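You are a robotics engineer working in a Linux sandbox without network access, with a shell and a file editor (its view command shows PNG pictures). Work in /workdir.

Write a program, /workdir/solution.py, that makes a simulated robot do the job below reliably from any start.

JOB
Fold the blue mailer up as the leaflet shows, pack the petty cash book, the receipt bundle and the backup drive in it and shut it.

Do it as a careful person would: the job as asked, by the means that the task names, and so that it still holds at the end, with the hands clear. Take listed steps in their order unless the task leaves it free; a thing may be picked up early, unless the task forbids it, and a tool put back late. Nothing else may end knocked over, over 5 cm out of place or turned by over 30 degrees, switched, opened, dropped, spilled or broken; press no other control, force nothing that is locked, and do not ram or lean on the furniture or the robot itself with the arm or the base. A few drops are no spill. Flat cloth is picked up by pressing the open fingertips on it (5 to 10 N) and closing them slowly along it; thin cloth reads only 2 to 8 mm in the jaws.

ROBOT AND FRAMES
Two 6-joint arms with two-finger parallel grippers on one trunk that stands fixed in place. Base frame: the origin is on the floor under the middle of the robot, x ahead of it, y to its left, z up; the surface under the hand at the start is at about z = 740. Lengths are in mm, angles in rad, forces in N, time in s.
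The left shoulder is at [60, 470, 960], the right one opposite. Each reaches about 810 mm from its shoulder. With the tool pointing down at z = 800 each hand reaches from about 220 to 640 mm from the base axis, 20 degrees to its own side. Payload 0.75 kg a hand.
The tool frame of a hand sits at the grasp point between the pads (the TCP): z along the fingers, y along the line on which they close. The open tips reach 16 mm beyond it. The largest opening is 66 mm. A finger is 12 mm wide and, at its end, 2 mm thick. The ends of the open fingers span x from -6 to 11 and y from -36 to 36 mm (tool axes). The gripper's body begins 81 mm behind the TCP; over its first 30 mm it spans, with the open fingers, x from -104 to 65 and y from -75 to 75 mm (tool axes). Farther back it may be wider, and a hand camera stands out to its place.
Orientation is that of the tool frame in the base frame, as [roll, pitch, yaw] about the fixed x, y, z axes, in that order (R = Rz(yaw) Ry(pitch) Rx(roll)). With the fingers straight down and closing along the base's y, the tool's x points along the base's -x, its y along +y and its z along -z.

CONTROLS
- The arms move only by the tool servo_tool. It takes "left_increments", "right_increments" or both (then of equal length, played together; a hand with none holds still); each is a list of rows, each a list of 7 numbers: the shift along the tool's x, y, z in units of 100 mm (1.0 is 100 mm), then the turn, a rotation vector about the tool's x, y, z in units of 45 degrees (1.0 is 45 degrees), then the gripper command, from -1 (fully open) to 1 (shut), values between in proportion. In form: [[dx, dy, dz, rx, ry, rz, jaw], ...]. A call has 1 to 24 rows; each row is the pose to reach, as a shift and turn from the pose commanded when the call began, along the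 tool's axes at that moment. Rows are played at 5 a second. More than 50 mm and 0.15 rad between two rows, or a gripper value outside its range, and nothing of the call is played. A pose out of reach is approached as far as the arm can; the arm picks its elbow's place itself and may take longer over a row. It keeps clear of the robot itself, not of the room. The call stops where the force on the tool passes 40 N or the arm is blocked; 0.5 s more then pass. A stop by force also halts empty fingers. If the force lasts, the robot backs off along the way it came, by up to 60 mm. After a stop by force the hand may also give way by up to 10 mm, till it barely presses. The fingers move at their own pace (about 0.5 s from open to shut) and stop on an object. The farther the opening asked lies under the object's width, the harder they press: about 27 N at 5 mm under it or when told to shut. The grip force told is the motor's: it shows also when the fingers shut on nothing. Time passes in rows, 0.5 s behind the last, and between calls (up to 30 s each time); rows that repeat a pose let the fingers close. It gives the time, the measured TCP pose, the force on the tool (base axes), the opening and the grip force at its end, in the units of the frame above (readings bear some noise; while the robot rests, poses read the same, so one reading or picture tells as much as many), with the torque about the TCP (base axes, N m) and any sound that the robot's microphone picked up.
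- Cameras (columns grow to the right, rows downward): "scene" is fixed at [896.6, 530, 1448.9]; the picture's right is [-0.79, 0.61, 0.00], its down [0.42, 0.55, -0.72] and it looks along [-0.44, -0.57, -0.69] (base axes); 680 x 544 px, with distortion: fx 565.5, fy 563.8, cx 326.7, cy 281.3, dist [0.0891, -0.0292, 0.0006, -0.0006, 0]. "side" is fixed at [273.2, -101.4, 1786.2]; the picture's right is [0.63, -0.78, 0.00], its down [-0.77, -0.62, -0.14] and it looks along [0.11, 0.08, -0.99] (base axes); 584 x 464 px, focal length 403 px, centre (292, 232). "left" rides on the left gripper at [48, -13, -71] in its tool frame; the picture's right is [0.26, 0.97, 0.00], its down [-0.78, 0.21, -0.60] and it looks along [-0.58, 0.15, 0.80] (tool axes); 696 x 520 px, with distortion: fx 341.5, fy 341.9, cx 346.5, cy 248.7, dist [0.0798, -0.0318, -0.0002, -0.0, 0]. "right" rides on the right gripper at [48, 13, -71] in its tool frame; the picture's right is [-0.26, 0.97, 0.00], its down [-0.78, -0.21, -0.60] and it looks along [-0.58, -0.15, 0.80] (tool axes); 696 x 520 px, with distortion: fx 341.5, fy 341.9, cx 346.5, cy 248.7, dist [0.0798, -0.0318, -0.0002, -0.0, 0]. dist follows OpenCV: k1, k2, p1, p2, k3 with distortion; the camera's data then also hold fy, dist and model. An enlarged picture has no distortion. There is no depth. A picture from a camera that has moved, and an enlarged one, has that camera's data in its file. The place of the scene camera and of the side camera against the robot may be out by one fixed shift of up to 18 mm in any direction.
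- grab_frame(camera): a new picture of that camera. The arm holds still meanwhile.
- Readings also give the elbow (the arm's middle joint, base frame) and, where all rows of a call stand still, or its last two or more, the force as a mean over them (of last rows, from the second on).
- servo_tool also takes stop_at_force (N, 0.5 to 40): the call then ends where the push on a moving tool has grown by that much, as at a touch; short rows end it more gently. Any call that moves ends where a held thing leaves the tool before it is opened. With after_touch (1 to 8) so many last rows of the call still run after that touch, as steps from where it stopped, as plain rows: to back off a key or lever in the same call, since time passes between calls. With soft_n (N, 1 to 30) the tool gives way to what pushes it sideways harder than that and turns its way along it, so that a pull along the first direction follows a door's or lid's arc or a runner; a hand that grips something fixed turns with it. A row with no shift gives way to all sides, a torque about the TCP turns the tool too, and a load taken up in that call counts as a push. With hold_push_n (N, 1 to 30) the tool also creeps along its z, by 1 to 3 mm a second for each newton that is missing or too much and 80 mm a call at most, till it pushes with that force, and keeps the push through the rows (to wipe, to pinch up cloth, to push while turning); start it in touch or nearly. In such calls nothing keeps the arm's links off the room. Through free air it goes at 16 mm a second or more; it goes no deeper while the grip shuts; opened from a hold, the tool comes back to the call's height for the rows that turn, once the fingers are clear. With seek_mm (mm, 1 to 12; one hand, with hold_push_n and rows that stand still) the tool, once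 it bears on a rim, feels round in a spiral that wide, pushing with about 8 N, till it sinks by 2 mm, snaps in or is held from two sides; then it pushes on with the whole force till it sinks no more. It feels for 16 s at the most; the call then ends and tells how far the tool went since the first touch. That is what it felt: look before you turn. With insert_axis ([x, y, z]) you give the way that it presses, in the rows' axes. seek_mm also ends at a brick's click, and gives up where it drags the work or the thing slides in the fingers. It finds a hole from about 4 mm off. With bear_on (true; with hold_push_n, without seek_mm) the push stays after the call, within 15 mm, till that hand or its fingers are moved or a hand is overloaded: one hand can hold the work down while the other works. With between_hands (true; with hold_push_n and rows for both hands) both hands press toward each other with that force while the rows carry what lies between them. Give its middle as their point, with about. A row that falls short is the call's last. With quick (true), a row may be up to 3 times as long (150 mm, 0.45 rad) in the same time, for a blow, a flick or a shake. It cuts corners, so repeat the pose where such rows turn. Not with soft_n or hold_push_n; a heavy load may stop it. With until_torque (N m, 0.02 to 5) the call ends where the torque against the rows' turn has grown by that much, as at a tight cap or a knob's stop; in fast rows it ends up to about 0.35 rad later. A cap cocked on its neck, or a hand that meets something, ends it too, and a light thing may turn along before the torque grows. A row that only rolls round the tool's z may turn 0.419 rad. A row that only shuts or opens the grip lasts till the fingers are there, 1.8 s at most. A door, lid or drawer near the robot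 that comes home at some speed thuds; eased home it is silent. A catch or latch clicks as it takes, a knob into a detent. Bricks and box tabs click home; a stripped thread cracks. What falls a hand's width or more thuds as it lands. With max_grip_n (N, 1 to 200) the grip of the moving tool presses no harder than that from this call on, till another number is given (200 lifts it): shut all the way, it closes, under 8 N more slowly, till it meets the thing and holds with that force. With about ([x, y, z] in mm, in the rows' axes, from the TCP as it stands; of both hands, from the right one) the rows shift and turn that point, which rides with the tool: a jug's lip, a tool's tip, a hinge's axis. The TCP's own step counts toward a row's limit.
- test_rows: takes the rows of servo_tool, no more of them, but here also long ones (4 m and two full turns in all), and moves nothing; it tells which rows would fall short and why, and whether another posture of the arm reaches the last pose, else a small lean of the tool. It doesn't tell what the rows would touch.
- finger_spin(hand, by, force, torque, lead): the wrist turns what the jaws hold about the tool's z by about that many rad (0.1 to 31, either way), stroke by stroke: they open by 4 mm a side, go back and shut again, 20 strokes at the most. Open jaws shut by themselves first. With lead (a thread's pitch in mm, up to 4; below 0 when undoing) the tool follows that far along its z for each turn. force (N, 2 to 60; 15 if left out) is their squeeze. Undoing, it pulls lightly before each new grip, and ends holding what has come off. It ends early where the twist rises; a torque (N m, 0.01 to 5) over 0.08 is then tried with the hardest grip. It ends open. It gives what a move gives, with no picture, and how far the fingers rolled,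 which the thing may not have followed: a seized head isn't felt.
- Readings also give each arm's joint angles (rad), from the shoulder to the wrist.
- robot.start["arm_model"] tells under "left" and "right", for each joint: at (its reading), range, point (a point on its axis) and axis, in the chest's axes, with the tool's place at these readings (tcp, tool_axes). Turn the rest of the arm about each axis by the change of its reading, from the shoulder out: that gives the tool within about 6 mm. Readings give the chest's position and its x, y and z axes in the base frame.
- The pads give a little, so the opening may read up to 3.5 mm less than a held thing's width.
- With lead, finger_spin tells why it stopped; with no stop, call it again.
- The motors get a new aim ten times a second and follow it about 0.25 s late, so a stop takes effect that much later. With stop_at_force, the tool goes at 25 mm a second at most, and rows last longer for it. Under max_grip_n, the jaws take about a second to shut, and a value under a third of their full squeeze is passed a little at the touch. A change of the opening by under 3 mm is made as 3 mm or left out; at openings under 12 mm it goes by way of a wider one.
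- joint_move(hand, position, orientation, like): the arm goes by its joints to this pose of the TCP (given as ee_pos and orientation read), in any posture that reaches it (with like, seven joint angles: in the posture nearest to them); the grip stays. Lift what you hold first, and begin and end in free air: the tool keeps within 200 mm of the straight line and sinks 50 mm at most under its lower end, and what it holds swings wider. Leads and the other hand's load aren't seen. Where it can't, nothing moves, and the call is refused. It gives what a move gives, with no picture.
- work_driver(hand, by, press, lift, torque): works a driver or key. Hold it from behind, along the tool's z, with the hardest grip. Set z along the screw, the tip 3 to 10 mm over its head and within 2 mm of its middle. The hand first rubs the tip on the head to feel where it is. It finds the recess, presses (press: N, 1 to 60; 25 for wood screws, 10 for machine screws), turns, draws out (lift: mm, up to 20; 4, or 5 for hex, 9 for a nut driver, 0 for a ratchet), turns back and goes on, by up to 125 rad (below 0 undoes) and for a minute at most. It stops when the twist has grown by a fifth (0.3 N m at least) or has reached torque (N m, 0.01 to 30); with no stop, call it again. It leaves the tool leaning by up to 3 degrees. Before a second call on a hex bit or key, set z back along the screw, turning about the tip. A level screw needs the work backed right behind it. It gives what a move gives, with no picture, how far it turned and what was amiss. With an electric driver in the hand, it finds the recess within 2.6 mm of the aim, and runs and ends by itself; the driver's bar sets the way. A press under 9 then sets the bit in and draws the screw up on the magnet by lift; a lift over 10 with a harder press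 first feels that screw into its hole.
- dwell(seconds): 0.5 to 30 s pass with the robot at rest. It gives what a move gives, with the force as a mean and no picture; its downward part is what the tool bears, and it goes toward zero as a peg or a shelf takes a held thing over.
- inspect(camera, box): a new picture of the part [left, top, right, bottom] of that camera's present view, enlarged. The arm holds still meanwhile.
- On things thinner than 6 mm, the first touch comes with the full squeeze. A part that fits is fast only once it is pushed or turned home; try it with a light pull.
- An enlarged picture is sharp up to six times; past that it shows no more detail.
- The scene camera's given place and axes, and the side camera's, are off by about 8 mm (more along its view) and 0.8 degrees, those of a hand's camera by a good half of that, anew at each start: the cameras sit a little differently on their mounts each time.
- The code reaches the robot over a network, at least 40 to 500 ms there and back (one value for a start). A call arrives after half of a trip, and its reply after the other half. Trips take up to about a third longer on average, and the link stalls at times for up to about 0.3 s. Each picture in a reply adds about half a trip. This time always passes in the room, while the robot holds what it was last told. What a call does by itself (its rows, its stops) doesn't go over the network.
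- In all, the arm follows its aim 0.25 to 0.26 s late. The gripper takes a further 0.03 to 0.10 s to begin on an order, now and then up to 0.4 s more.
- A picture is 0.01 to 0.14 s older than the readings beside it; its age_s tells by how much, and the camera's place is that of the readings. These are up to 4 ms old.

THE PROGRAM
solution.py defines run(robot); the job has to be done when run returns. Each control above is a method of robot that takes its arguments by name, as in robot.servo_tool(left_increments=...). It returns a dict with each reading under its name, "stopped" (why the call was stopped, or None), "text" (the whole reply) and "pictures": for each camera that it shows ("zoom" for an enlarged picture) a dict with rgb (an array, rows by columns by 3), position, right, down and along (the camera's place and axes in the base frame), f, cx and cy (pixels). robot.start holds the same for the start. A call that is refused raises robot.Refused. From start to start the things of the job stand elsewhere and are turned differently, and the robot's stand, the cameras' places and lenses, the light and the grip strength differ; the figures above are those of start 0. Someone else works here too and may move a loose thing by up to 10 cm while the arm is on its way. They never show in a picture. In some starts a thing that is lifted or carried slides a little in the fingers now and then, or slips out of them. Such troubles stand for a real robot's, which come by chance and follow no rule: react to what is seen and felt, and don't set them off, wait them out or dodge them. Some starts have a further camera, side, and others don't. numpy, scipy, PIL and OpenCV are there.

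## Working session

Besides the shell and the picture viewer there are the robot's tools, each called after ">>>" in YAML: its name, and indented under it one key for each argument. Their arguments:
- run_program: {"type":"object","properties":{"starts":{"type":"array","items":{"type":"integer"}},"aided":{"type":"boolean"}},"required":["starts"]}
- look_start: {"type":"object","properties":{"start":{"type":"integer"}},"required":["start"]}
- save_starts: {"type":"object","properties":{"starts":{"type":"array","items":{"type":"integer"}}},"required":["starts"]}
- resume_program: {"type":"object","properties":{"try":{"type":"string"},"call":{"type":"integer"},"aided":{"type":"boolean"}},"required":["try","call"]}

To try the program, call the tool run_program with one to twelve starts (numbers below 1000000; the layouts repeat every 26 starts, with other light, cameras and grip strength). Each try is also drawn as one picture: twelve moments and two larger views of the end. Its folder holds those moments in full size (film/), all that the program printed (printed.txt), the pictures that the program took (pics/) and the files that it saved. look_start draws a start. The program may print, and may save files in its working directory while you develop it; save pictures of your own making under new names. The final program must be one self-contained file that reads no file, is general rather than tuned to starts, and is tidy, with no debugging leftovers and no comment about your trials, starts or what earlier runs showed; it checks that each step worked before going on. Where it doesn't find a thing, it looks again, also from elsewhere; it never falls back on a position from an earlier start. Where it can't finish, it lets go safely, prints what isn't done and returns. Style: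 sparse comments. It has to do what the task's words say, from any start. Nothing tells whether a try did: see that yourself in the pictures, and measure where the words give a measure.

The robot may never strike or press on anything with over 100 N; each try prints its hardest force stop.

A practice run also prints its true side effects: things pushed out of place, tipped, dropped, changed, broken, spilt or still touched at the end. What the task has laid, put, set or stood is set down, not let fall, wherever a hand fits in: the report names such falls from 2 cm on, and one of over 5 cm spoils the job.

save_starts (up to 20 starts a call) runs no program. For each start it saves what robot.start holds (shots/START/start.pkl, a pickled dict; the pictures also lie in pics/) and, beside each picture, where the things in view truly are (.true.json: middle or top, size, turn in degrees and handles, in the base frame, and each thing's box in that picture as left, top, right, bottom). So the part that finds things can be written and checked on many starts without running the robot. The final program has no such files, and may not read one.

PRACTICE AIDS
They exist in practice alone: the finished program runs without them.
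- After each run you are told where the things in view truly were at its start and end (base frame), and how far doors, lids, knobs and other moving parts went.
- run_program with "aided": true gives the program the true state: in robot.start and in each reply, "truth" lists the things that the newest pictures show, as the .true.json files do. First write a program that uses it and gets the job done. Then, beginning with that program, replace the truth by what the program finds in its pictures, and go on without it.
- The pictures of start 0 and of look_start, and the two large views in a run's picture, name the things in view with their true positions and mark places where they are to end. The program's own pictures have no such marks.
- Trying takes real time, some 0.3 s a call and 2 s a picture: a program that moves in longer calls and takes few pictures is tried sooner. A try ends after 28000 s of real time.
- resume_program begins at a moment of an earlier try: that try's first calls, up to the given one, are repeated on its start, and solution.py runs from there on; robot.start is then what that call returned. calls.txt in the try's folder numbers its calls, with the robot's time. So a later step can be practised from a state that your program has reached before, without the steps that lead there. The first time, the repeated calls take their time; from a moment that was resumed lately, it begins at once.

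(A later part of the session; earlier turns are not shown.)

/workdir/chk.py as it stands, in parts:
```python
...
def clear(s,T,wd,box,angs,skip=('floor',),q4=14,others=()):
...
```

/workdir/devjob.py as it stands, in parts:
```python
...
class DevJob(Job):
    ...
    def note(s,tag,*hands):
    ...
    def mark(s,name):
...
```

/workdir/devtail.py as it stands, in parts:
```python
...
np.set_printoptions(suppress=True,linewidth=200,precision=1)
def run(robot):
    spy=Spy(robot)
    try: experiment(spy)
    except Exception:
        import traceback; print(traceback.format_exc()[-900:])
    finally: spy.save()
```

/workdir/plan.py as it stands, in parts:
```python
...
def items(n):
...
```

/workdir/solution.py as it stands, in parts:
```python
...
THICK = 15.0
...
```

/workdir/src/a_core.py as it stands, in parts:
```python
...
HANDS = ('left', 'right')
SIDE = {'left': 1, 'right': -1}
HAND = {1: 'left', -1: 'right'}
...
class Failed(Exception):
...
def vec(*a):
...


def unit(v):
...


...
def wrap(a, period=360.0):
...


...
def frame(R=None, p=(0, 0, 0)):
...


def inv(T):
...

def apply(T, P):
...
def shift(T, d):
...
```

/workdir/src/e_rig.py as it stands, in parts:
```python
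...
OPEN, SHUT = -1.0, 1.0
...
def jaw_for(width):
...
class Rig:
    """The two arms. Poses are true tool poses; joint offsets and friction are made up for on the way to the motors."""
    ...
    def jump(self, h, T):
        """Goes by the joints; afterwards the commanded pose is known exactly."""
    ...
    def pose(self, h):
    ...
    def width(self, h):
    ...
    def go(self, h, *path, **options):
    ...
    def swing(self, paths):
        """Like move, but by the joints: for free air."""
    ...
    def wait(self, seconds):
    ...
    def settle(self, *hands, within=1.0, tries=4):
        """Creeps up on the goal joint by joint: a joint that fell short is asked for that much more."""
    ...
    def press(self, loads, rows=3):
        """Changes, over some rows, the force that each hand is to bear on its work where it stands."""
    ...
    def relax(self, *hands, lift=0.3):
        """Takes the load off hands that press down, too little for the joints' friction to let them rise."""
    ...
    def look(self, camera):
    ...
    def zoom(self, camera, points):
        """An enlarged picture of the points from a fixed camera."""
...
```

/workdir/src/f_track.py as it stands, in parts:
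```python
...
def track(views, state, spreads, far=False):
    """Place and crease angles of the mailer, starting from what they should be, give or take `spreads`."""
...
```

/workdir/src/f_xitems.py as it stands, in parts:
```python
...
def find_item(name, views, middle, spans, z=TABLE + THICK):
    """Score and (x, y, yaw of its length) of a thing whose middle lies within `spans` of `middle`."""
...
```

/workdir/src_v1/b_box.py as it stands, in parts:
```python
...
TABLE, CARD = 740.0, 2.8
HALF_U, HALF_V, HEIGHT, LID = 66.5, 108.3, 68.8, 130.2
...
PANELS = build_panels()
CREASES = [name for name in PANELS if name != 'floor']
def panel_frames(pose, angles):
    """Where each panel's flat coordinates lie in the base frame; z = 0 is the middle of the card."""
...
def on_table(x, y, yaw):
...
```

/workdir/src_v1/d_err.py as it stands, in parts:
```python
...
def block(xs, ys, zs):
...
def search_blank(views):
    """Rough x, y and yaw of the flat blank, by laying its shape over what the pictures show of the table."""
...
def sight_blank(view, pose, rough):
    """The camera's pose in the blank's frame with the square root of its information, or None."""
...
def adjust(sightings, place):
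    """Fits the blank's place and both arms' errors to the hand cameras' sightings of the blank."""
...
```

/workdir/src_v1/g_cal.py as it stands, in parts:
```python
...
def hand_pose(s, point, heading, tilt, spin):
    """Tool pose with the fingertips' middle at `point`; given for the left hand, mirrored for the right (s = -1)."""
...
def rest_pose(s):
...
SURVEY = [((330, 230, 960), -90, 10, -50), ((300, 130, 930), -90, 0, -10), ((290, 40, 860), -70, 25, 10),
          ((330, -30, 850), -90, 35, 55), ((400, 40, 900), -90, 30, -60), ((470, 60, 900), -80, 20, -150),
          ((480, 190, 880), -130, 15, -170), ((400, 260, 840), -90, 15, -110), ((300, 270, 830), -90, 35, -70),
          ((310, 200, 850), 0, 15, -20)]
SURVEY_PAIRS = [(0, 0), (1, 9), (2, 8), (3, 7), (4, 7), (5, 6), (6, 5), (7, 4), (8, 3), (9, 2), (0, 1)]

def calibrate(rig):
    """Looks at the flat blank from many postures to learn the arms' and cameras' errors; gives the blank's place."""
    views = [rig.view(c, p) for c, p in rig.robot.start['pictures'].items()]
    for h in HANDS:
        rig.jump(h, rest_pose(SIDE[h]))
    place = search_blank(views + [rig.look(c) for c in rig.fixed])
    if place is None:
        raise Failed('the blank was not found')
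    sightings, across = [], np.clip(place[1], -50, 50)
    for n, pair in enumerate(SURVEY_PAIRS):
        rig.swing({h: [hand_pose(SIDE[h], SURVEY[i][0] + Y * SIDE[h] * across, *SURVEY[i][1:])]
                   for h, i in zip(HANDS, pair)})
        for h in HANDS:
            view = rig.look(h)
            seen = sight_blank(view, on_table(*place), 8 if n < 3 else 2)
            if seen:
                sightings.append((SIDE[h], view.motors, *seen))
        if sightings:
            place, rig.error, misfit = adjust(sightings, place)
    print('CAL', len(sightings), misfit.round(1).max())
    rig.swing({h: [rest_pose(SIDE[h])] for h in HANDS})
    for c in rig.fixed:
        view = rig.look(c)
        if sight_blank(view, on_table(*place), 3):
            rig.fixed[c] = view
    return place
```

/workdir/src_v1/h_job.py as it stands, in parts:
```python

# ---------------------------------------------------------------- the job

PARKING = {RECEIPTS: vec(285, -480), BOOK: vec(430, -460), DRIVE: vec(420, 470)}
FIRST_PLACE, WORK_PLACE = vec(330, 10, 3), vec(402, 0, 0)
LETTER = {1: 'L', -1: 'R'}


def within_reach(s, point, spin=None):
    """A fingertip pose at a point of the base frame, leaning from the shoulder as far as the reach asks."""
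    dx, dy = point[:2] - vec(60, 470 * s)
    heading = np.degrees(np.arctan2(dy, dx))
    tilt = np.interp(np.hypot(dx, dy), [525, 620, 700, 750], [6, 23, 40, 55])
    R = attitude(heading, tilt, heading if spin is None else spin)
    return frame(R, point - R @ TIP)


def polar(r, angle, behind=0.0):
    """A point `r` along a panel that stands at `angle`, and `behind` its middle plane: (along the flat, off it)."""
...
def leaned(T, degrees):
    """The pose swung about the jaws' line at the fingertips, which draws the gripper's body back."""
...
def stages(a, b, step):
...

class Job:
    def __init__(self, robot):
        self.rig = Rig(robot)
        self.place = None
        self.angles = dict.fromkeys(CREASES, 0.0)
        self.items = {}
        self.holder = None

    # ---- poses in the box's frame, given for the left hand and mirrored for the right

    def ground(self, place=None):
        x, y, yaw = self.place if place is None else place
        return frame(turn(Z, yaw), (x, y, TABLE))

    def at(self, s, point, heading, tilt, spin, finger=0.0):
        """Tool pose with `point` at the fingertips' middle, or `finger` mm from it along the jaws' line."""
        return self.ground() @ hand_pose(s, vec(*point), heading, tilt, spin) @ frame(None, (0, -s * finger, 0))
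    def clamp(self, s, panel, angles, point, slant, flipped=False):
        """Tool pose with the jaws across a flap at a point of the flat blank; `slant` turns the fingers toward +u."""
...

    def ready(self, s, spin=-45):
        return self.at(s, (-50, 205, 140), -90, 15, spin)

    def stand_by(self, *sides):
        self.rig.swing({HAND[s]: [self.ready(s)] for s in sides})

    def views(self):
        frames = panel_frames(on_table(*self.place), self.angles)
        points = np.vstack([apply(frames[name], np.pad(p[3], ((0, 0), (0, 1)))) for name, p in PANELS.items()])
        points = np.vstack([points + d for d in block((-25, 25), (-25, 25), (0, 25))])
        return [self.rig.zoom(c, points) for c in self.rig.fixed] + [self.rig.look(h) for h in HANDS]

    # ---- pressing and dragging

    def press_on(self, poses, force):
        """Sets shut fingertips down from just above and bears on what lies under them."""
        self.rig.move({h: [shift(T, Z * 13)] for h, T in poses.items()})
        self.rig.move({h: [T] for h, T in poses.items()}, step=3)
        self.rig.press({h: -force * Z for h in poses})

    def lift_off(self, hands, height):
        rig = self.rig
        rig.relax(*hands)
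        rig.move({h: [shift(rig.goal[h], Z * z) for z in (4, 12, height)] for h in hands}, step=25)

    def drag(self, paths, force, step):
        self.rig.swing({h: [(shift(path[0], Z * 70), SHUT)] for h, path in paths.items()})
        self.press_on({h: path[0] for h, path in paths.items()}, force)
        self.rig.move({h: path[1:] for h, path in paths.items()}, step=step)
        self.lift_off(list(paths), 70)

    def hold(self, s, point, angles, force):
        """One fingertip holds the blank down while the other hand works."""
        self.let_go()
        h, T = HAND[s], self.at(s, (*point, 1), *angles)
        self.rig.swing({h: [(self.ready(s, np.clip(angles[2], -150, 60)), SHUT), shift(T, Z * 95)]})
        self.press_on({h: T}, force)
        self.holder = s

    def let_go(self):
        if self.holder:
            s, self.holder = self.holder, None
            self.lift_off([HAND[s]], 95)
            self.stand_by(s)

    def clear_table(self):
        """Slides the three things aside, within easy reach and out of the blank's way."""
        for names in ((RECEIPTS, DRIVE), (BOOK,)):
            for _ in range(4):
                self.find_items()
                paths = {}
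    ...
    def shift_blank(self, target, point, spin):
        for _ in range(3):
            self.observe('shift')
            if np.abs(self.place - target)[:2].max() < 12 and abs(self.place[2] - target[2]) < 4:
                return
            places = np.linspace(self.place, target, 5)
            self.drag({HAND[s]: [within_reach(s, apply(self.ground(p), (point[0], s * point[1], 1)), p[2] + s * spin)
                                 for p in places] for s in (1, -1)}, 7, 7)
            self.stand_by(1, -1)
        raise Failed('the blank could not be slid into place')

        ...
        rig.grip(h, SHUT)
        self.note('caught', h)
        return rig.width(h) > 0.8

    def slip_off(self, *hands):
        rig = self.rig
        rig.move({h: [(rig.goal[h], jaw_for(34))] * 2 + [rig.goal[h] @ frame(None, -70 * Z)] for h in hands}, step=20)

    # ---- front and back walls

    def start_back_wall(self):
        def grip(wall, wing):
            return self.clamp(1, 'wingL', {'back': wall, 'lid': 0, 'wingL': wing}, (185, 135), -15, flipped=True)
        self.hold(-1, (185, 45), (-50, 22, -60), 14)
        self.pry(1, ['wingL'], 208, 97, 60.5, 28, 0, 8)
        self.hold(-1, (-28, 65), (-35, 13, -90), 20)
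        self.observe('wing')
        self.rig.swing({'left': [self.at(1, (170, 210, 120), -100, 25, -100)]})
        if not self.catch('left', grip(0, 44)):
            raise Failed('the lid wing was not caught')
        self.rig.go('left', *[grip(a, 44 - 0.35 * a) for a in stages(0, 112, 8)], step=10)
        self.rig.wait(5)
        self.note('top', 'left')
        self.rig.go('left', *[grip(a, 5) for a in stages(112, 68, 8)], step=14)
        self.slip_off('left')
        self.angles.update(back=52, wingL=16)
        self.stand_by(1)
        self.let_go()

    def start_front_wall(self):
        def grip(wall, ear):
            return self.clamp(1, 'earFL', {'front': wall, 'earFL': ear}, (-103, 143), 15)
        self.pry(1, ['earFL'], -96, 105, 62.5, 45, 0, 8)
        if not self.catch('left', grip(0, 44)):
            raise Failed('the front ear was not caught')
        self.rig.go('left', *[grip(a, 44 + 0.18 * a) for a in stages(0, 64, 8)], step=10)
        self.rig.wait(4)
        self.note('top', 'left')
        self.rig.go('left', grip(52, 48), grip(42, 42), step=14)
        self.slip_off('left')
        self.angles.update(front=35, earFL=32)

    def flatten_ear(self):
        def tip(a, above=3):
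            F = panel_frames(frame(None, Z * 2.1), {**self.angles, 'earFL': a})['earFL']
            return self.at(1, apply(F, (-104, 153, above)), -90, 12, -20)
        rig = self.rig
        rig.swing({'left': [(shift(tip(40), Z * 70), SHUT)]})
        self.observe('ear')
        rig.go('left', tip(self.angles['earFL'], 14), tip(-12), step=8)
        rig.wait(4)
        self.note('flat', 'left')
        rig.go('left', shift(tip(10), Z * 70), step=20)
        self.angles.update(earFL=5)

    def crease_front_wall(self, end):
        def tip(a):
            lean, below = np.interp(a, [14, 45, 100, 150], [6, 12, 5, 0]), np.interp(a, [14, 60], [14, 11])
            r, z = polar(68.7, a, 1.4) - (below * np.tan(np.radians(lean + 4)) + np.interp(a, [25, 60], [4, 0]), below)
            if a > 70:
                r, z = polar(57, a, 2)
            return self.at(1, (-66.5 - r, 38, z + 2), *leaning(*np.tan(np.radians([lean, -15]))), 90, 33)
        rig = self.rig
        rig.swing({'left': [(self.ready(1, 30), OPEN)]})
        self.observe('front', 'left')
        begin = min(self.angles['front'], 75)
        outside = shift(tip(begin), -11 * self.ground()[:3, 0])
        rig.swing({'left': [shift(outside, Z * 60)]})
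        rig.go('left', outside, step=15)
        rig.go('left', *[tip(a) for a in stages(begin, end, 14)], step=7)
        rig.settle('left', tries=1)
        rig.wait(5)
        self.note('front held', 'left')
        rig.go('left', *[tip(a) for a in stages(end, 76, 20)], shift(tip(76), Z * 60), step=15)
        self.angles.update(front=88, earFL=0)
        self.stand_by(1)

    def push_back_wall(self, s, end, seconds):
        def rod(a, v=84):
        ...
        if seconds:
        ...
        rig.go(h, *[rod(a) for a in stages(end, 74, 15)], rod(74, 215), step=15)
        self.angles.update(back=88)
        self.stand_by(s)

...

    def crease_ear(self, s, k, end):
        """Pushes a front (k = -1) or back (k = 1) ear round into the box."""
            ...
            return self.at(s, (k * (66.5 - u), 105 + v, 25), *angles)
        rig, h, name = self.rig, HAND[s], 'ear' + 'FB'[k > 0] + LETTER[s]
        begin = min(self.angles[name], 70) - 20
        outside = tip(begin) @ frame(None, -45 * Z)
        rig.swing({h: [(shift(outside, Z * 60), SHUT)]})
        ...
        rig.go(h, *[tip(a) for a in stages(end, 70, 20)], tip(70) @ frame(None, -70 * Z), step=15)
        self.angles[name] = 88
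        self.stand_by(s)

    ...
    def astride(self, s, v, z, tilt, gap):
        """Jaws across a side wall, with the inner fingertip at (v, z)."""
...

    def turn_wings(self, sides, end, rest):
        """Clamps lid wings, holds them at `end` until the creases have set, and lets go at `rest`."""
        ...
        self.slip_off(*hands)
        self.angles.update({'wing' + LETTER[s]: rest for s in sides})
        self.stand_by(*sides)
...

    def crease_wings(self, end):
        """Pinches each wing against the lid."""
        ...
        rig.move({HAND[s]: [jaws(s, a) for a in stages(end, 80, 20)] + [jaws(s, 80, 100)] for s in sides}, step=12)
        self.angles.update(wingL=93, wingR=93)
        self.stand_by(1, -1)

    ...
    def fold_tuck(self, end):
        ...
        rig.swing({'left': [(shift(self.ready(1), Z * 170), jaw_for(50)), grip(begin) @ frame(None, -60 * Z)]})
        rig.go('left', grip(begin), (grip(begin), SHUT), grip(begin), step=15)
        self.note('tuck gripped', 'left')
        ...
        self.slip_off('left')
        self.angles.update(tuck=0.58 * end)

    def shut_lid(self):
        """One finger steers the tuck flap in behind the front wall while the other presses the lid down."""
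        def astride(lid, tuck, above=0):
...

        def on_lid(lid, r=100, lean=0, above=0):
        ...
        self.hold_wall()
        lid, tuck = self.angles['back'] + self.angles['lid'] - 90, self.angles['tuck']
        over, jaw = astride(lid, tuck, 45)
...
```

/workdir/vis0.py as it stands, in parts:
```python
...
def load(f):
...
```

```bash
cd /workdir; python3 - <<'E'
s=open('src/g_cal.py').read()
a=s.index('def calibrate(')
s=s[:a]+'''def survey(rig, place):
    """Looks at the flat blank from many postures; gives its place if the sightings agree."""
    sightings, across, misfit = [], np.clip(place[1], -50, 50), None
    for n, pair in enumerate(SURVEY_PAIRS):
        rig.swing({h: [hand_pose(SIDE[h], SURVEY[i][0] + Y * SIDE[h] * across, *SURVEY[i][1:])]
                   for h, i in zip(HANDS, pair)})
        for h in HANDS:
            view = rig.look(h)
            seen = sight_blank(view, on_table(*place), 8 if sum(s == SIDE[h] for s, *_ in sightings) < 3 else 2)
            if seen:
                sightings.append((SIDE[h], view.motors, *seen))
        if sightings:
            place, rig.error, misfit = adjust(sightings, place)
    rig.swing({h: [rest_pose(SIDE[h])] for h in HANDS})
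    if min(sum(s == side for s, *_ in sightings) for side in (1, -1)) >= 7 and np.percentile(misfit, 90) < 8:
        return place


def calibrate(rig):
    """Learns the errors of the arms and of all cameras from the flat blank; gives the blank's place."""
    views = [rig.view(c, p) for c, p in rig.robot.start['pictures'].items()]
    for h in HANDS:
        rig.jump(h, rest_pose(SIDE[h]))
    for lookout in SURVEY[:3]:
        place = search_blank(views + [rig.look(c) for c in rig.fixed])
        place = None if place is None else survey(rig, place)
        if place is not None:
            break
        rig.error = {h: np.zeros(12) for h in HANDS}
        rig.swing({h: [hand_pose(SIDE[h], vec(*lookout[0]) + (0, 40, 40), *lookout[1:])] for h in HANDS})
        views = [rig.look(h) for h in HANDS]
        rig.swing({h: [rest_pose(SIDE[h])] for h in HANDS})
    else:
        raise Failed('the flat blank was not seen clearly')
    views = {c: rig.look(c) for c in rig.fixed}
    rig.fixed = {c: view for c, view in views.items() if sight_blank(view, on_table(*place), 3)}
    return place
'''
s=s.replace("for lookout in SURVEY[:3]:","for _ in range(3):").replace("hand_pose(SIDE[h], vec(*lookout[0]) + (0, 40, 40), *lookout[1:])","hand_pose(SIDE[h], *SURVEY[0])")
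open('src/g_cal.py','w').write(s)

old=open('src_v1/h_job.py').read()
def part(a,b): return old[old.index(a):old.index(b)]
head='''

# ---------------------------------------------------------------- the job

FIRST_PLACE, WORK_PLACE = vec(330, 10, 3), vec(402, 0, 0)
LETTER = {1: 'L', -1: 'R'}
# fingertip place, heading, tilt, spin: for looking at the mailer (in its frame) and at the table (in the base frame)
VANTAGE = {'front': ((-47, 285, 190), -80, 25, -80), 'middle': ((50, 285, 190), -100, 25, -100),
           'back': ((133, 285, 190), -80, 25, -80), 'high': ((-86, 201, 287), -52, 37, -52)}
LOOKOUTS = [((255, 430, 990), 0, 0, 0), ((430, 300, 990), 0, 12, 0), ((330, 135, 1000), -90, 8, 0)]
# the leading fingertip's way round a side flap: v, z, tilt of the tool, gap of the jaws
ROLL = [(222, 37, 48, 0), (197, 63, 48, 0), (169, 86, 48, 0), (140, 100, 44, 20), (112, 103, 38, 52), (88, 99, 34, 64),
        (68, 86, 24, 64), (58, 68, 12, 64), (60, 52, 4, 62), (68, 36, 0, 55), (77, 22, -2, 47), (80, 7, -2, 44)]


'''
helpers=part('def within_reach','class Job:')
bench='''class Bench:
    """What is known of the mailer and the things, and the ways of looking, holding and backing off."""

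    def __init__(self, robot):
        self.rig = Rig(robot)
        self.place = None
        self.angles = dict.fromkeys(CREASES, 0.0)
        self.doubts = {}
        self.locked = set()
        self.items = {}
        self.holding = {}
        self.vantage = {}

'''+part('    # ---- poses in the box','    def ready(')+'''    def stand_by(self, *sides, vantage='front'):
        self.rig.swing({HAND[s]: [(self.at(s, *VANTAGE[vantage]), OPEN)] for s in sides})
        self.vantage.update(dict.fromkeys(sides, vantage))

    def look_out(self, hands, n=0):
        self.rig.swing({h: [(hand_pose(SIDE[h], *LOOKOUTS[n]), OPEN)] for h in hands})

    # ---- looking

    def expect(self, spread=15, **angles):
        self.angles.update(angles)
        self.doubts.update(dict.fromkeys(angles, spread))

    def views(self):
        frames = panel_frames(on_table(*self.place), self.angles)
        points = np.vstack([apply(frames[name], np.pad(p[3], ((0, 0), (0, 1)))) for name, p in PANELS.items()])
        points = np.vstack([points + d for d in block((-35, 35), (-35, 35), (0, 35))])
        return [self.rig.zoom(c, points) for c in self.rig.fixed] + [self.rig.look(h) for h in HANDS]

    def observe(self):
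        """Finds the mailer's place and angles; where that is unclear, the free hands look from elsewhere too."""
        rig, views = self.rig, self.views()
        state = np.r_[self.place, [self.angles[name] for name in CREASES]]
        spreads = np.r_[3, 3, 1, [0.1 if name in self.locked else self.doubts.get(name, 2 + 2 * (abs(self.angles[name]) > 3))
                                  for name in CREASES]]
        needed = np.r_[40, [4 * (name in self.doubts and name[:3] != 'top') for name in CREASES]]
        free = [s for s in (1, -1) if s not in self.holding]
        others = [v for v in ('high', 'middle', 'front') if v != self.vantage.get(free[0])]
        for vantage in (*others[:2], None):
            best, found, shown = track(views, state, spreads)
            if found[0] < 0.45 * shown[0]:
                views += [rig.look(c) for c in rig.fixed]
                best, found, shown = track(views, state, spreads, far=True)
                state[:3] = best[:3]
            self.place, clear = best[:3], found >= np.maximum(needed, 0.45 * shown * (needed > 0))
            if clear.all() or not vantage:
                break
            self.stand_by(*free, vantage=vantage)
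            views += [rig.look(HAND[s]) for s in free]
        if found[0] < 0.3 * shown[0]:
            raise Failed('the mailer was not seen clearly')
        self.angles.update(zip(CREASES, best[3:]))
        self.doubts = {}

    def locate(self, names):
        """Finds things on the table, from one lookout after the other; gives those that were not found."""
        rig, views = self.rig, []
        for n in range(len(LOOKOUTS) + 1):
            views += [rig.look(c) for c in (*rig.fixed, *HANDS)]
            found = {name: find_item(name, views, (500, 0), (300, 620)) for name in names}
            self.items.update({name: place for name, (score, place) in found.items() if score > 0.47})
            names = [name for name in names if found[name][0] < (0.56 if n < len(LOOKOUTS) else 0.47)]
            if not names or n == len(LOOKOUTS):
                return names
            self.look_out(HANDS, n)

    def find(self, *names):
        missing = self.locate(names)
        if missing:
            raise Failed(f'the {missing[0]} was not found')

    # ---- trying and backing off

    def see_to(self, what, done, action, settings):
        """Acts with one setting after the other, until the pictures show that it has worked."""
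        for setting in settings:
            if done():
                return
            try:
                action(setting)
            except Failed as trouble:
                print(f'Trouble with {what}: {trouble}')
                self.back_off()
                self.stand_by(1, -1)
                self.doubts = {name: 20 for name in CREASES if name not in self.locked and abs(self.angles[name]) > 3}
            self.observe()
        if not done():
            raise Failed(f'{what} did not succeed')

    def back_off(self):
        """Frees the card and draws the hands back the way that their fingers point."""
        rig = self.rig
        for s in sorted((1, -1), key=lambda s: s in self.holding):
            h = HAND[s]
            with suppress(Failed):
                if s in self.holding:
                    self.lift_off([h], 20)
                elif rig.jaw[h] > jaw_for(30) and rig.width(h) > 0.8:
                    rig.grip(h, jaw_for(min(rig.width(h) + 30, 66)))
            with suppress(Failed):
                rig.go(h, rig.pose(h) @ frame(None, -65 * Z), step=15)
            with suppress(Failed):
                rig.go(h, shift(rig.pose(h), Z * max(TABLE + 140 - rig.tip(h)[2], 10)), step=20)
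        self.holding = {}

'''+part('    # ---- pressing and dragging','    def hold(self')+'''    def hold(self, s, point, angles, force):
        """One fingertip holds the blank down while the other hand works."""
        if self.holding.get(s) != point:
            self.let_go()
            h, T = HAND[s], self.at(s, (*point, 1), *angles)
            near = self.at(s, (-50, 205, 140), -90, 15, np.clip(angles[2], -150, 60))
            self.rig.swing({h: [(near, SHUT), shift(T, Z * 95)]})
            self.holding[s] = point
            self.press_on({h: T}, force)
            self.observe()

    def let_go(self, vantage='front'):
        for s in list(self.holding):
            self.lift_off([HAND[s]], 110)
            self.stand_by(s, vantage=vantage)
            del self.holding[s]


'''
job='''class Job(Bench):

    def get_ready(self):
        self.place = calibrate(self.rig)
        self.clear_table()

    def clear_table(self):
        """Slides the three things aside, within easy reach and out of the blank's way."""
        self.find(*THINGS)
        spots = {}
        for s in (1, -1):
            names = sorted((n for n in THINGS if s * (self.items[n][1] - self.place[1]) > 0), key=lambda n: self.items[n][0])
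            for name, x in zip(names, (285, 435, 560)[len(names) == 1:]):
                spots[name] = s, vec(x, np.clip(0.75 * self.place[1] + 470 * s, -480, 480))
        for _ in range(8):
            paths, names = {}, []
            for name, (s, spot) in spots.items():
                here = self.items[name][:2]
                if HAND[s] not in paths and np.linalg.norm(here - spot) > 35:
                    via = spot + (20, -120 * s) if here[0] > 480 and s * (spot[1] - here[1]) > 150 else (here + spot) / 2
                    points = np.vstack([np.linspace(here, via, 4), np.linspace(via, spot, 4)[1:]])
                    paths[HAND[s]] = [within_reach(s, vec(*p, TABLE + THICK - 1)) for p in points]
                    names.append(name)
            if not paths:
                return
            try:
                self.drag(paths, 4, 12)
            except Failed as trouble:
                print(f'Trouble with sliding things aside: {trouble}')
                self.back_off()
            self.look_out(paths)
            self.find(*THINGS)
        raise Failed('the things could not be slid aside')

    def shift_blank(self, target, limits, point, spin):
        def slide(_):
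            places = np.linspace(self.place, target + np.clip(target - self.place, (-3, -7, -3), (3, 7, 3)), 5)
            self.drag({HAND[s]: [within_reach(s, apply(self.ground(p), (point[0], s * point[1], 1)), p[2] + s * spin)
                                 for p in places] for s in (1, -1)}, 7, 7)
            self.place = target
            self.stand_by(1, -1)
        self.let_go()
        self.see_to('sliding the blank into place', lambda: np.all(np.abs(self.place - target) < limits), slide, range(5))

    # ---- getting a flap off the table

    def pry(self, s, u, root, length, end):
        """Lifts a flap by a light pressure on its edge, so that its crease keeps it off the table."""
        def tip(r, z):
            return self.at(s, (u, root + r + 6, z), -90, 5, 0, 33)
        rig, h = self.rig, HAND[s]
        rig.swing({h: [(tip(length, 75), OPEN)]})
        rig.go(h, tip(length, 10))
        rig.settle(h, tries=2)
        rig.go(h, tip(length, -2), step=2)
        table = rig.pose(h)[2, 3] - tip(length, 0)[2, 3]
        rig.relax(h, lift=0.1)
        rig.grip(h, SHUT, 2)
        rig.go(h, tip(length, table - 2), step=2)
        rig.press({h: -6 * Z}, rows=1)
        rig.load[h] = np.zeros(3)
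        rig.go(h, *[tip(*(polar(length, a) + (0, table))) for a in stages(0, end, 7)], step=3)
        self.note('pried', h)
        rig.wait(4)
        rig.grip(h, OPEN)
        rig.go(h, shift(rig.goal[h], Z * 30))

    def catch(self, h, T):
        """Slides the lower open finger under a raised flap and shuts the jaws on it."""
        rig = self.rig
        outside = shift(T, -45 * unit(T[:3, 2] * (1, 1, 0)))
        rig.swing({h: [(shift(outside, Z * 70), OPEN)]})
        rig.go(h, outside, step=20)
        rig.settle(h, tries=3)
        rig.go(h, T, step=6)
        rig.go(h, (T, jaw_for(16)))
        rig.grip(h, SHUT)
        self.note('caught', h)
        if rig.width(h) < 0.8:
            raise Failed('the jaws missed the flap')

'''+part('    def slip_off','    # ---- front and back walls')+'''    # ---- front and back walls

    def pry_wing(self, _):
        self.hold(-1, (185, 45), (-50, 22, -60), 14)
        self.pry(1, 208, 97, 60.5, 28 if self.angles['wingL'] < 6 else 42)
        self.expect(wingL=max(self.angles['wingL'], 6))
        self.stand_by(1, vantage='back')

    def start_back_wall(self, enough):
        def grip(wall, wing):
            return self.clamp(1, 'wingL', {'back': wall, 'lid': 0, 'wingL': wing}, (185, 135), -15, flipped=True)
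        rig, begin = self.rig, self.angles['back']
        self.see_to('lifting a wing', lambda: self.angles['wingL'] > enough or begin > 8, self.pry_wing, range(7))
        self.hold(-1, (-28, 65), (-35, 13, -90), 20)
        rig.swing({'left': [self.at(1, (170, 210, 120), -100, 25, -100)]})
        self.catch('left', grip(begin, 44))
        rig.go('left', *[grip(a, 44 - 0.35 * a) for a in stages(begin, 112, 8)], step=10)
        rig.wait(5)
        self.note('top', 'left')
        rig.go('left', *[grip(a, 5) for a in stages(112, 68, 8)], step=14)
        self.slip_off('left')
        self.expect(back=52, wingL=16)
        self.stand_by(1)
        self.let_go()

    def hold_middle(self):
        self.hold(-1, (24, 40), (-90, 22, 100), 24)

    def pry_ear(self, _):
        self.hold_middle()
        self.pry(1, -96, 105, 62.5, 45)
        self.expect(earFL=20)
        self.stand_by(1)

    def start_front_wall(self, enough):
        def grip(wall, ear):
            return self.clamp(1, 'earFL', {'front': wall, 'earFL': ear}, (-103, 143), 15)
        self.see_to('lifting an ear', lambda: self.angles['earFL'] > enough, self.pry_ear, range(6))
        self.hold_middle()
        self.catch('left', grip(0, 44))
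        self.rig.go('left', *[grip(a, 44 + 0.18 * a) for a in stages(0, 64, 8)], step=10)
        self.rig.wait(4)
        self.note('top', 'left')
        self.rig.go('left', grip(52, 48), grip(42, 42), step=14)
        self.slip_off('left')
        self.expect(front=35, earFL=32)
        self.stand_by(1)

    def flatten_ear(self, end):
        def tip(a, above=3):
            F = panel_frames(frame(None, Z * 2.1), {**self.angles, 'earFL': a})['earFL']
            return self.at(1, apply(F, (-104, 153, above)), -90, 12, -20)
        rig = self.rig
        self.hold_middle()
        rig.swing({'left': [(shift(tip(40), Z * 70), SHUT)]})
        rig.go('left', tip(self.angles['earFL'], 14), tip(end), step=8)
        rig.wait(4)
        self.note('flat', 'left')
        rig.go('left', shift(tip(10), Z * 70), step=20)
        self.expect(earFL=8, front=self.angles['front'] - 7)
        self.stand_by(1)

'''+part('    def crease_front_wall','        rig = self.rig\n        rig.swing({\'left\': [(self.ready(1, 30)')+'''        rig = self.rig
        self.hold_middle()
        begin = min(self.angles['front'], 75)
        outside = shift(tip(begin), -11 * self.ground()[:3, 0])
        rig.swing({'left': [(self.at(1, (-50, 205, 140), -90, 15, 30), OPEN), shift(outside, Z * 60)]})
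        rig.go('left', outside, step=15)
        rig.go('left', *[tip(a) for a in stages(begin, end, 14)], step=7)
        rig.settle('left', tries=1)
        rig.wait(5)
        self.note('front held', 'left')
        rig.go('left', *[tip(a) for a in stages(end, 76, 20)], shift(tip(76), Z * 60), step=15)
        self.expect(front=88, earFL=-22, earFR=-22)
        rig.swing({'left': [self.at(1, (-50, 205, 140), -90, 15, -45)]})
        self.stand_by(1, vantage='middle')

'''+part('    def push_back_wall','        self.angles.update(back=88)')+'''        self.expect(back=88)
        self.stand_by(s)

    def crease_back_wall(self, end):
        self.hold(-1, (-20, 160), (-90, 40, -120), 20)
        self.push_back_wall(1, end, 5)
        self.expect(earBL=-15, earBR=-15, wingL=18)

    def raise_walls(self):
        angles = self.angles
        self.observe()
        self.shift_blank(FIRST_PLACE, (15, 15, 7), (100, 135), -15)
        self.see_to('lifting the back wall', lambda: angles['back'] > 38, self.start_back_wall, (7.5, 13, 13))
        self.shift_blank(WORK_PLACE, (12, 12, 4), (-10, 140), -75)
        self.mark('pose2')
        self.see_to('lifting the front wall', lambda: angles['front'] > 22, self.start_front_wall, (12, 20, 20))
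        self.see_to('flattening an ear', lambda: angles['earFL'] < 16, self.flatten_ear, (-12, -16, -20))
        self.mark('frontstart')
        self.see_to('folding the front wall', lambda: angles['front'] > 84, self.crease_front_wall, (155, 160, 165))
        self.mark('front')
        self.see_to('folding the back wall', lambda: angles['back'] > 85, self.crease_back_wall, (168, 172, 175))

    # ---- ears and side walls

    def hold_floor(self, s):
        self.hold(s, (-12, 55), (-90, 10, -180), 20)

'''+part('    def crease_ear','        rig, h, name = self.rig')+'''        rig, h, name = self.rig, HAND[s], 'ear' + 'FB'[k > 0] + LETTER[s]
        self.hold_floor(-s)
'''+part('        begin = min(self.angles[name], 70) - 20','        self.angles[name] = 88')+'''        self.expect(**{name: 86})
        self.stand_by(s)

    def fold_ears(self, sides=(1, -1)):
        for s in sides:
            for k in (-1, 1):
                self.see_to('folding an ear', lambda: self.angles['ear' + 'FB'[k > 0] + LETTER[s]] > 78,
                            lambda end: self.crease_ear(s, k, end), (148, 155, 160))

    def square_walls(self, s):
        """Nudges both walls upright: where they lean out, the ears stand too high for the side wall to roll over."""
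        def tip(u, z=58):
            return self.at(s, (u, 50, z), -90, 10, 0)
        rig, h = self.rig, HAND[s]
        self.hold_floor(-s)
        self.push_back_wall(s, 91, 0)
        rig.swing({h: [(tip(-102, 105), SHUT)]})
        rig.go(h, tip(-102))
        rig.go(h, tip(-88), tip(-73), step=5)
        self.note('front nudged', h)
        rig.go(h, tip(-98), tip(-98, 105), step=15)
        self.expect(6, front=88)
        self.stand_by(s)

    def side_angles(self, s):
        return [self.angles[name + LETTER[s]] for name in ('outer', 'top', 'inner')]

    def pry_side(self, s):
        self.hold_floor(-s)
        self.pry(s, -12, 184.2, 67.3, 55)
        self.expect(20, **{'top' + LETTER[s]: 12, 'inner' + LETTER[s]: 12})
        self.stand_by(s)

    def roll_side(self, s):
        """The leading fingertip curls the side flap over the ears; the jaws then pinch it and rock it into its slots."""
        def jaws(*way):
            return [(leaned(self.at(s, (-22, v, z), -90, tilt, 0, -gap / 2), 16), jaw_for(gap)) for v, z, tilt, gap in way]
        rig, h, k = self.rig, HAND[s], LETTER[s]
        self.hold_floor(-s)
        flat = panel_frames(frame(None, Z * 2.1), self.angles)['inner' + k]
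        v, z = max(apply(flat, [(0, s * 184.2, 0), (0, s * 251.5, 0)])[:, 1:] * (s, 1), key=lambda p: p[0])
        way = [p for p in ROLL if p[0] < v + 30]
        if v > 225:
            way = [(v + out, max(z - 18, 5), 48, 0) for out in (16, 0)] + way
        rig.swing({h: jaws((way[0][0] + 4, way[0][1] + 60, *way[0][2:]))})
        rig.go(h, *jaws(way[0]), step=15)
        rig.settle(h, tries=1)
        rig.go(h, *jaws(*way[1:]), step=6)
        self.note('roll', h)
        rig.go(h, *jaws((81, 9, -3, 36), (82, 12, -3, 31)), step=3)
        rig.go(h, *jaws((100, 12, -3, 0), (103, 13, 0, 0), (105, 15, 4, 0), (105, 15, 4, 0)), step=3)
        self.note('pinched', h)
        rig.go(h, *jaws((105, 8, -5, 0), (105, 8, -5, 0)), step=3)
        self.note('rocked', h)
        rig.go(h, *jaws((94, 16, 0, 22), (88, 20, 0, 34), (88, 90, 0, 34)), step=15)
        rig.go(h, *jaws((103, 90, 0, 0)))
        self.press_on({h: leaned(self.at(s, (-5, 103, 73), -90, 0, 0), 25)}, 25)
        self.note('pressed', h)
        self.lift_off([h], 50)
        self.expect(50, **{name + k: 90 for name in ('outer', 'top', 'inner')})
        self.stand_by(s)

    def fold_side(self, s):
        def standing():
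            outer, top, inner = self.side_angles(s)
            return outer > 80 and top + inner > 160

        def attempt(n):
            if not standing():
                self.rig.clicks = 0
                self.fold_ears([s])
                if not self.locked:
                    self.see_to('squaring the walls', lambda: squared, lambda _: squared.append(self.square_walls(s)), range(2))
                self.see_to('flattening a wing', lambda: self.angles['wing' + k] < 7,
                            lambda end: self.turn_wings([s], end, -2), (-18, -24, -30))
                self.see_to('lifting a side flap', lambda: sum(self.side_angles(s)) > 15, lambda _: self.pry_side(s), range(6))
                self.mark('pried' + k)
            self.roll_side(s)
        k, squared = LETTER[s], []
        self.see_to('rolling a side wall in', lambda: standing() and self.rig.clicks >= 2, attempt, range(4))
        self.locked |= {name + k for name in ('earF', 'earB', 'outer', 'top', 'inner')}
        self.angles.update(dict.fromkeys(self.locked, 90.0))

    # ---- packing

    def take(self, name, s):
        """Grips a thing across its width and lifts it a little; gives the pose in which it was gripped."""
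        def grasp(z):
            x, y, yaw = self.items[name]
            return hand_pose(s, vec(x, s * y, TABLE + z), 0, 0, wrap(s * yaw + 45, 180) - 45)
        rig, h = self.rig, HAND[s]
        rig.swing({h: [(grasp(115) @ frame(None, 30 * X), OPEN)]})
        score, place = find_item(name, [rig.look(h)], self.items[name][:2], (30, 30))
        if score < 0.45:
            raise Failed(f'the {name} is not where it was')
        self.items[name] = place
        rig.swing({h: [grasp(60)]})
        rig.go(h, grasp(28))
        rig.settle(h)
        rig.go(h, grasp(4), step=6)
        rig.grip(h, SHUT, 20)
        self.note('gripped', h)
        if not self.carries(h):
            rig.grip(h, OPEN)
            raise Failed(f'the jaws missed the {name}')
        rig.go(h, grasp(30), step=10)
        return grasp(4)

    def carries(self, h):
        return 45 < self.rig.width(h) < 61

    def put_in(self, name, again):
        """Lays a thing on those in the box; tells whether it is in there."""
        def over(z, v=12):
            return self.at(s, (np.interp(z, [40, 62], [-9, -22]), v, z), 0, 0, -90)
        if again:
            self.find(name)
        s = 1 if self.items[name][1] > self.place[1] else -1
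        rig, h, floor = self.rig, HAND[s], CARD + THINGS.index(name) * THICK + 4
        origin = self.take(name, s)
        try:
            rig.swing({h: [over(30, 260), over(100, 200)]})
            if not self.carries(h):
                raise Failed(f'the {name} slipped')
            rig.go(h, over(100), over(62), over(floor + 14), step=22)
            rig.settle(h, within=2, tries=1)
            rig.go(h, over(floor - 2), step=4)
        except Failed:
            if self.carries(h):
                rig.go(h, shift(rig.pose(h), Z * (TABLE + 110 - rig.tip(h)[2])))
                rig.swing({h: [over(110, 260), shift(origin, Z * 30)]})
                rig.go(h, origin, step=6)
            rig.grip(h, OPEN)
            raise
        self.note('set', h)
        set_down = self.carries(h)
        rig.grip(h, jaw_for(64))
        rig.go(h, over(max(floor + 14, 40)), over(62), over(100), over(115, 150), step=22)
        self.stand_by(s)
        if not set_down:
            return bool(self.locate([name])) or np.all(np.abs(apply(inv(self.ground()), (*self.items[name][:2], 0))[:2])
                                                       < (HALF_U, HALF_V))
        return True

    def pack(self, name):
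        results = [False]
        self.let_go()
        self.see_to(f'packing the {name}', lambda: results[-1], lambda n: results.append(self.put_in(name, n)), range(5))

    # ---- the lid

'''+part('    def turn_wings',"        self.angles.update({'wing' + LETTER[s]: rest")+'''        self.expect(**{'wing' + LETTER[s]: rest for s in sides})
        self.stand_by(*sides)

'''+part('    def crease_wings','        self.angles.update(wingL=93')+'''        self.expect(wingL=93, wingR=93)
        self.stand_by(1, -1, vantage='high')

    def fold_wings(self):
        def short(enough):
            return [s for s in (1, -1) if self.angles['wing' + LETTER[s]] < enough]
        self.see_to('turning the wings', lambda: not short(38), lambda _: self.turn_wings(short(38), 92, 54), range(3))
        self.mark('wings0')
        self.see_to('folding the wings', lambda: not short(86), self.crease_wings, (157, 162, 166))

    def hold_wall(self):
        """The right hand lays both open fingertips on its side wall, clear of the lid."""
        if not self.holding:
            T = self.at(-1, (0, 104, 76), -90, 70, -90)
            self.rig.swing({'right': [(shift(T, self.ground()[:3, :3] @ vec(0, -25, 50)), OPEN)]})
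            self.rig.go('right', shift(T, Z * 13))
            self.rig.settle('right', tries=3)
            self.holding[-1] = (0, 104)
            self.press_on({'right': T}, 13)
            self.observe()

    def fold_tuck(self, end):
        def grip(a):
            return self.clamp(1, 'tuck', {'tuck': a}, (310, 25), -60)
        self.hold_wall()
        rig, begin = self.rig, self.angles['tuck']
        rig.swing({'left': [(self.at(1, (-50, 205, 310), -90, 15, -45), jaw_for(50)), grip(begin) @ frame(None, -60 * Z)]})
'''+part("        rig.go('left', grip(begin), (grip(begin), SHUT)","        self.angles.update(tuck=0.58")+'''        self.expect(tuck=0.58 * end)
        self.stand_by(1, vantage='high')

    def lid_angle(self):
        return self.angles['back'] + self.angles['lid'] - 90

    def shut_lid(self, force):
'''+part('        """One finger steers the tuck',"        lid, tuck = self.angles['back']")+'''        lid, tuck = self.lid_angle(), self.angles['tuck']
        if lid < 66:
            over, jaw = astride(lid, tuck, 45)
            rig.swing({'left': [(shift(over, Y * 130), jaw), over]})
            rig.go('left', astride(lid, tuck, 12))
            way = [(lid + t * (55 - lid), np.interp(t, [0, 0.55, 0.82, 1], [tuck + 4, max(tuck + 4, 76), 92, 112]))
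                   for t in np.linspace(0, 1, 12)]
            rig.go('left', *[astride(*p) for p in way], step=6)
            rig.settle('left', tries=1)
            self.note('tuck over', *HANDS)
            rig.go('left', astride(60, 113), astride(65, 113), astride(70, 110), step=3)
            self.note('tuck in', *HANDS)
            rig.go('left', on_lid(70, 86, 14), step=4)
            lid = 71
        else:
            rig.swing({'left': [on_lid(lid, above=60)]})
            rig.go('left', on_lid(lid, above=12))
        rig.go('left', *[on_lid(a) for a in stages(lid, 91, 5)], step=4)
        self.note('down', *HANDS)
        rig.press({'left': -force * Z})
        rig.wait(5)
        self.note('pressed', 'left')
        self.lift_off(['left'], 80)
        self.expect(30, lid=90)
        self.angles['tuck'] = 90
        self.stand_by(1, vantage='high')

    def close(self):
        self.see_to('folding the tuck flap', lambda: self.angles['tuck'] > 45, self.fold_tuck, (100, 108, 115))
        self.mark('tuck')
        self.see_to('shutting the lid', lambda: self.lid_angle() > 86, self.shut_lid, (12, 16, 20, 20))
        self.let_go('high')

    def steps(self):
        return [('making room', self.get_ready), ('raising the front and back walls', self.raise_walls),
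                ('folding the ears in', self.fold_ears), ('rolling the right side in', lambda: self.fold_side(-1)),
                ('rolling the left side in', lambda: self.fold_side(1)),
                *[(f'packing the {name}', lambda name=name: self.pack(name)) for name in THINGS],
                ('folding the wings', self.fold_wings), ('shutting the lid', self.close)]
'''
open('src/h_job.py','w').write(head+helpers+bench+job)
open('src/z_run.py','w').write('''

def run(robot):
    job = Job(robot)
    steps = job.steps()
    for n, (_, step) in enumerate(steps):
        try:
            step()
        except Failed as trouble:
            job.back_off()
            print(f'Stopped: {trouble}. Not done: ' + ', '.join(what for what, _ in steps[n:]) + '.')
            return
    print('The mailer is folded, packed and shut.')
''')
E
sed -n '/def push_back_wall/,/def crease_back_wall/p;/def crease_front_wall/,/def push_back/p' src/h_job.py | head -60; python3 -c "import dev"
```

```text
    def crease_front_wall(self, end):
        def tip(a):
            lean, below = np.interp(a, [14, 45, 100, 150], [6, 12, 5, 0]), np.interp(a, [14, 60], [14, 11])
            r, z = polar(68.7, a, 1.4) - (below * np.tan(np.radians(lean + 4)) + np.interp(a, [25, 60], [4, 0]), below)
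            if a > 70:
                r, z = polar(57, a, 2)
            return self.at(1, (-66.5 - r, 38, z + 2), *leaning(*np.tan(np.radians([lean, -15]))), 90, 33)
        rig = self.rig
        self.hold_middle()
        begin = min(self.angles['front'], 75)
        outside = shift(tip(begin), -11 * self.ground()[:3, 0])
        rig.swing({'left': [(self.at(1, (-50, 205, 140), -90, 15, 30), OPEN), shift(outside, Z * 60)]})
        rig.go('left', outside, step=15)
        rig.go('left', *[tip(a) for a in stages(begin, end, 14)], step=7)
        rig.settle('left', tries=1)
        rig.wait(5)
        self.note('front held', 'left')
        rig.go('left', *[tip(a) for a in stages(end, 76, 20)], shift(tip(76), Z * 60), step=15)
        self.expect(front=88, earFL=-22, earFR=-22)
        rig.swing({'left': [self.at(1, (-50, 205, 140), -90, 15, -45)]})
        self.stand_by(1, vantage='middle')

    def push_back_wall(self, s, end, seconds):
    def push_back_wall(self, s, end, seconds):
        def rod(a, v=84):
            u, z = polar(76, a, 6)
            return self.at(s, (66.5 + u, v, z + 2), -100, 65, -100)
        rig, h, begin = self.rig, HAND[s], min(self.angles['back'], 80) - 8
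        rig.swing({h: [(self.at(s, (20, 250, 140), -100, 40, -100), SHUT), shift(rod(begin, 220), Z * 50)]})
        rig.go(h, rod(begin, 190), rod(begin, 120))
        rig.go(h, rod(begin), *[rod(a) for a in stages(begin, end, 11)[1:]], step=7)
        if seconds:
            rig.settle(h, tries=2)
            rig.wait(seconds)
        self.note('back held', h)
        rig.go(h, *[rod(a) for a in stages(end, 74, 15)], rod(74, 215), step=15)
        self.expect(back=88)
        self.stand_by(s)

    def crease_back_wall(self, end):
```

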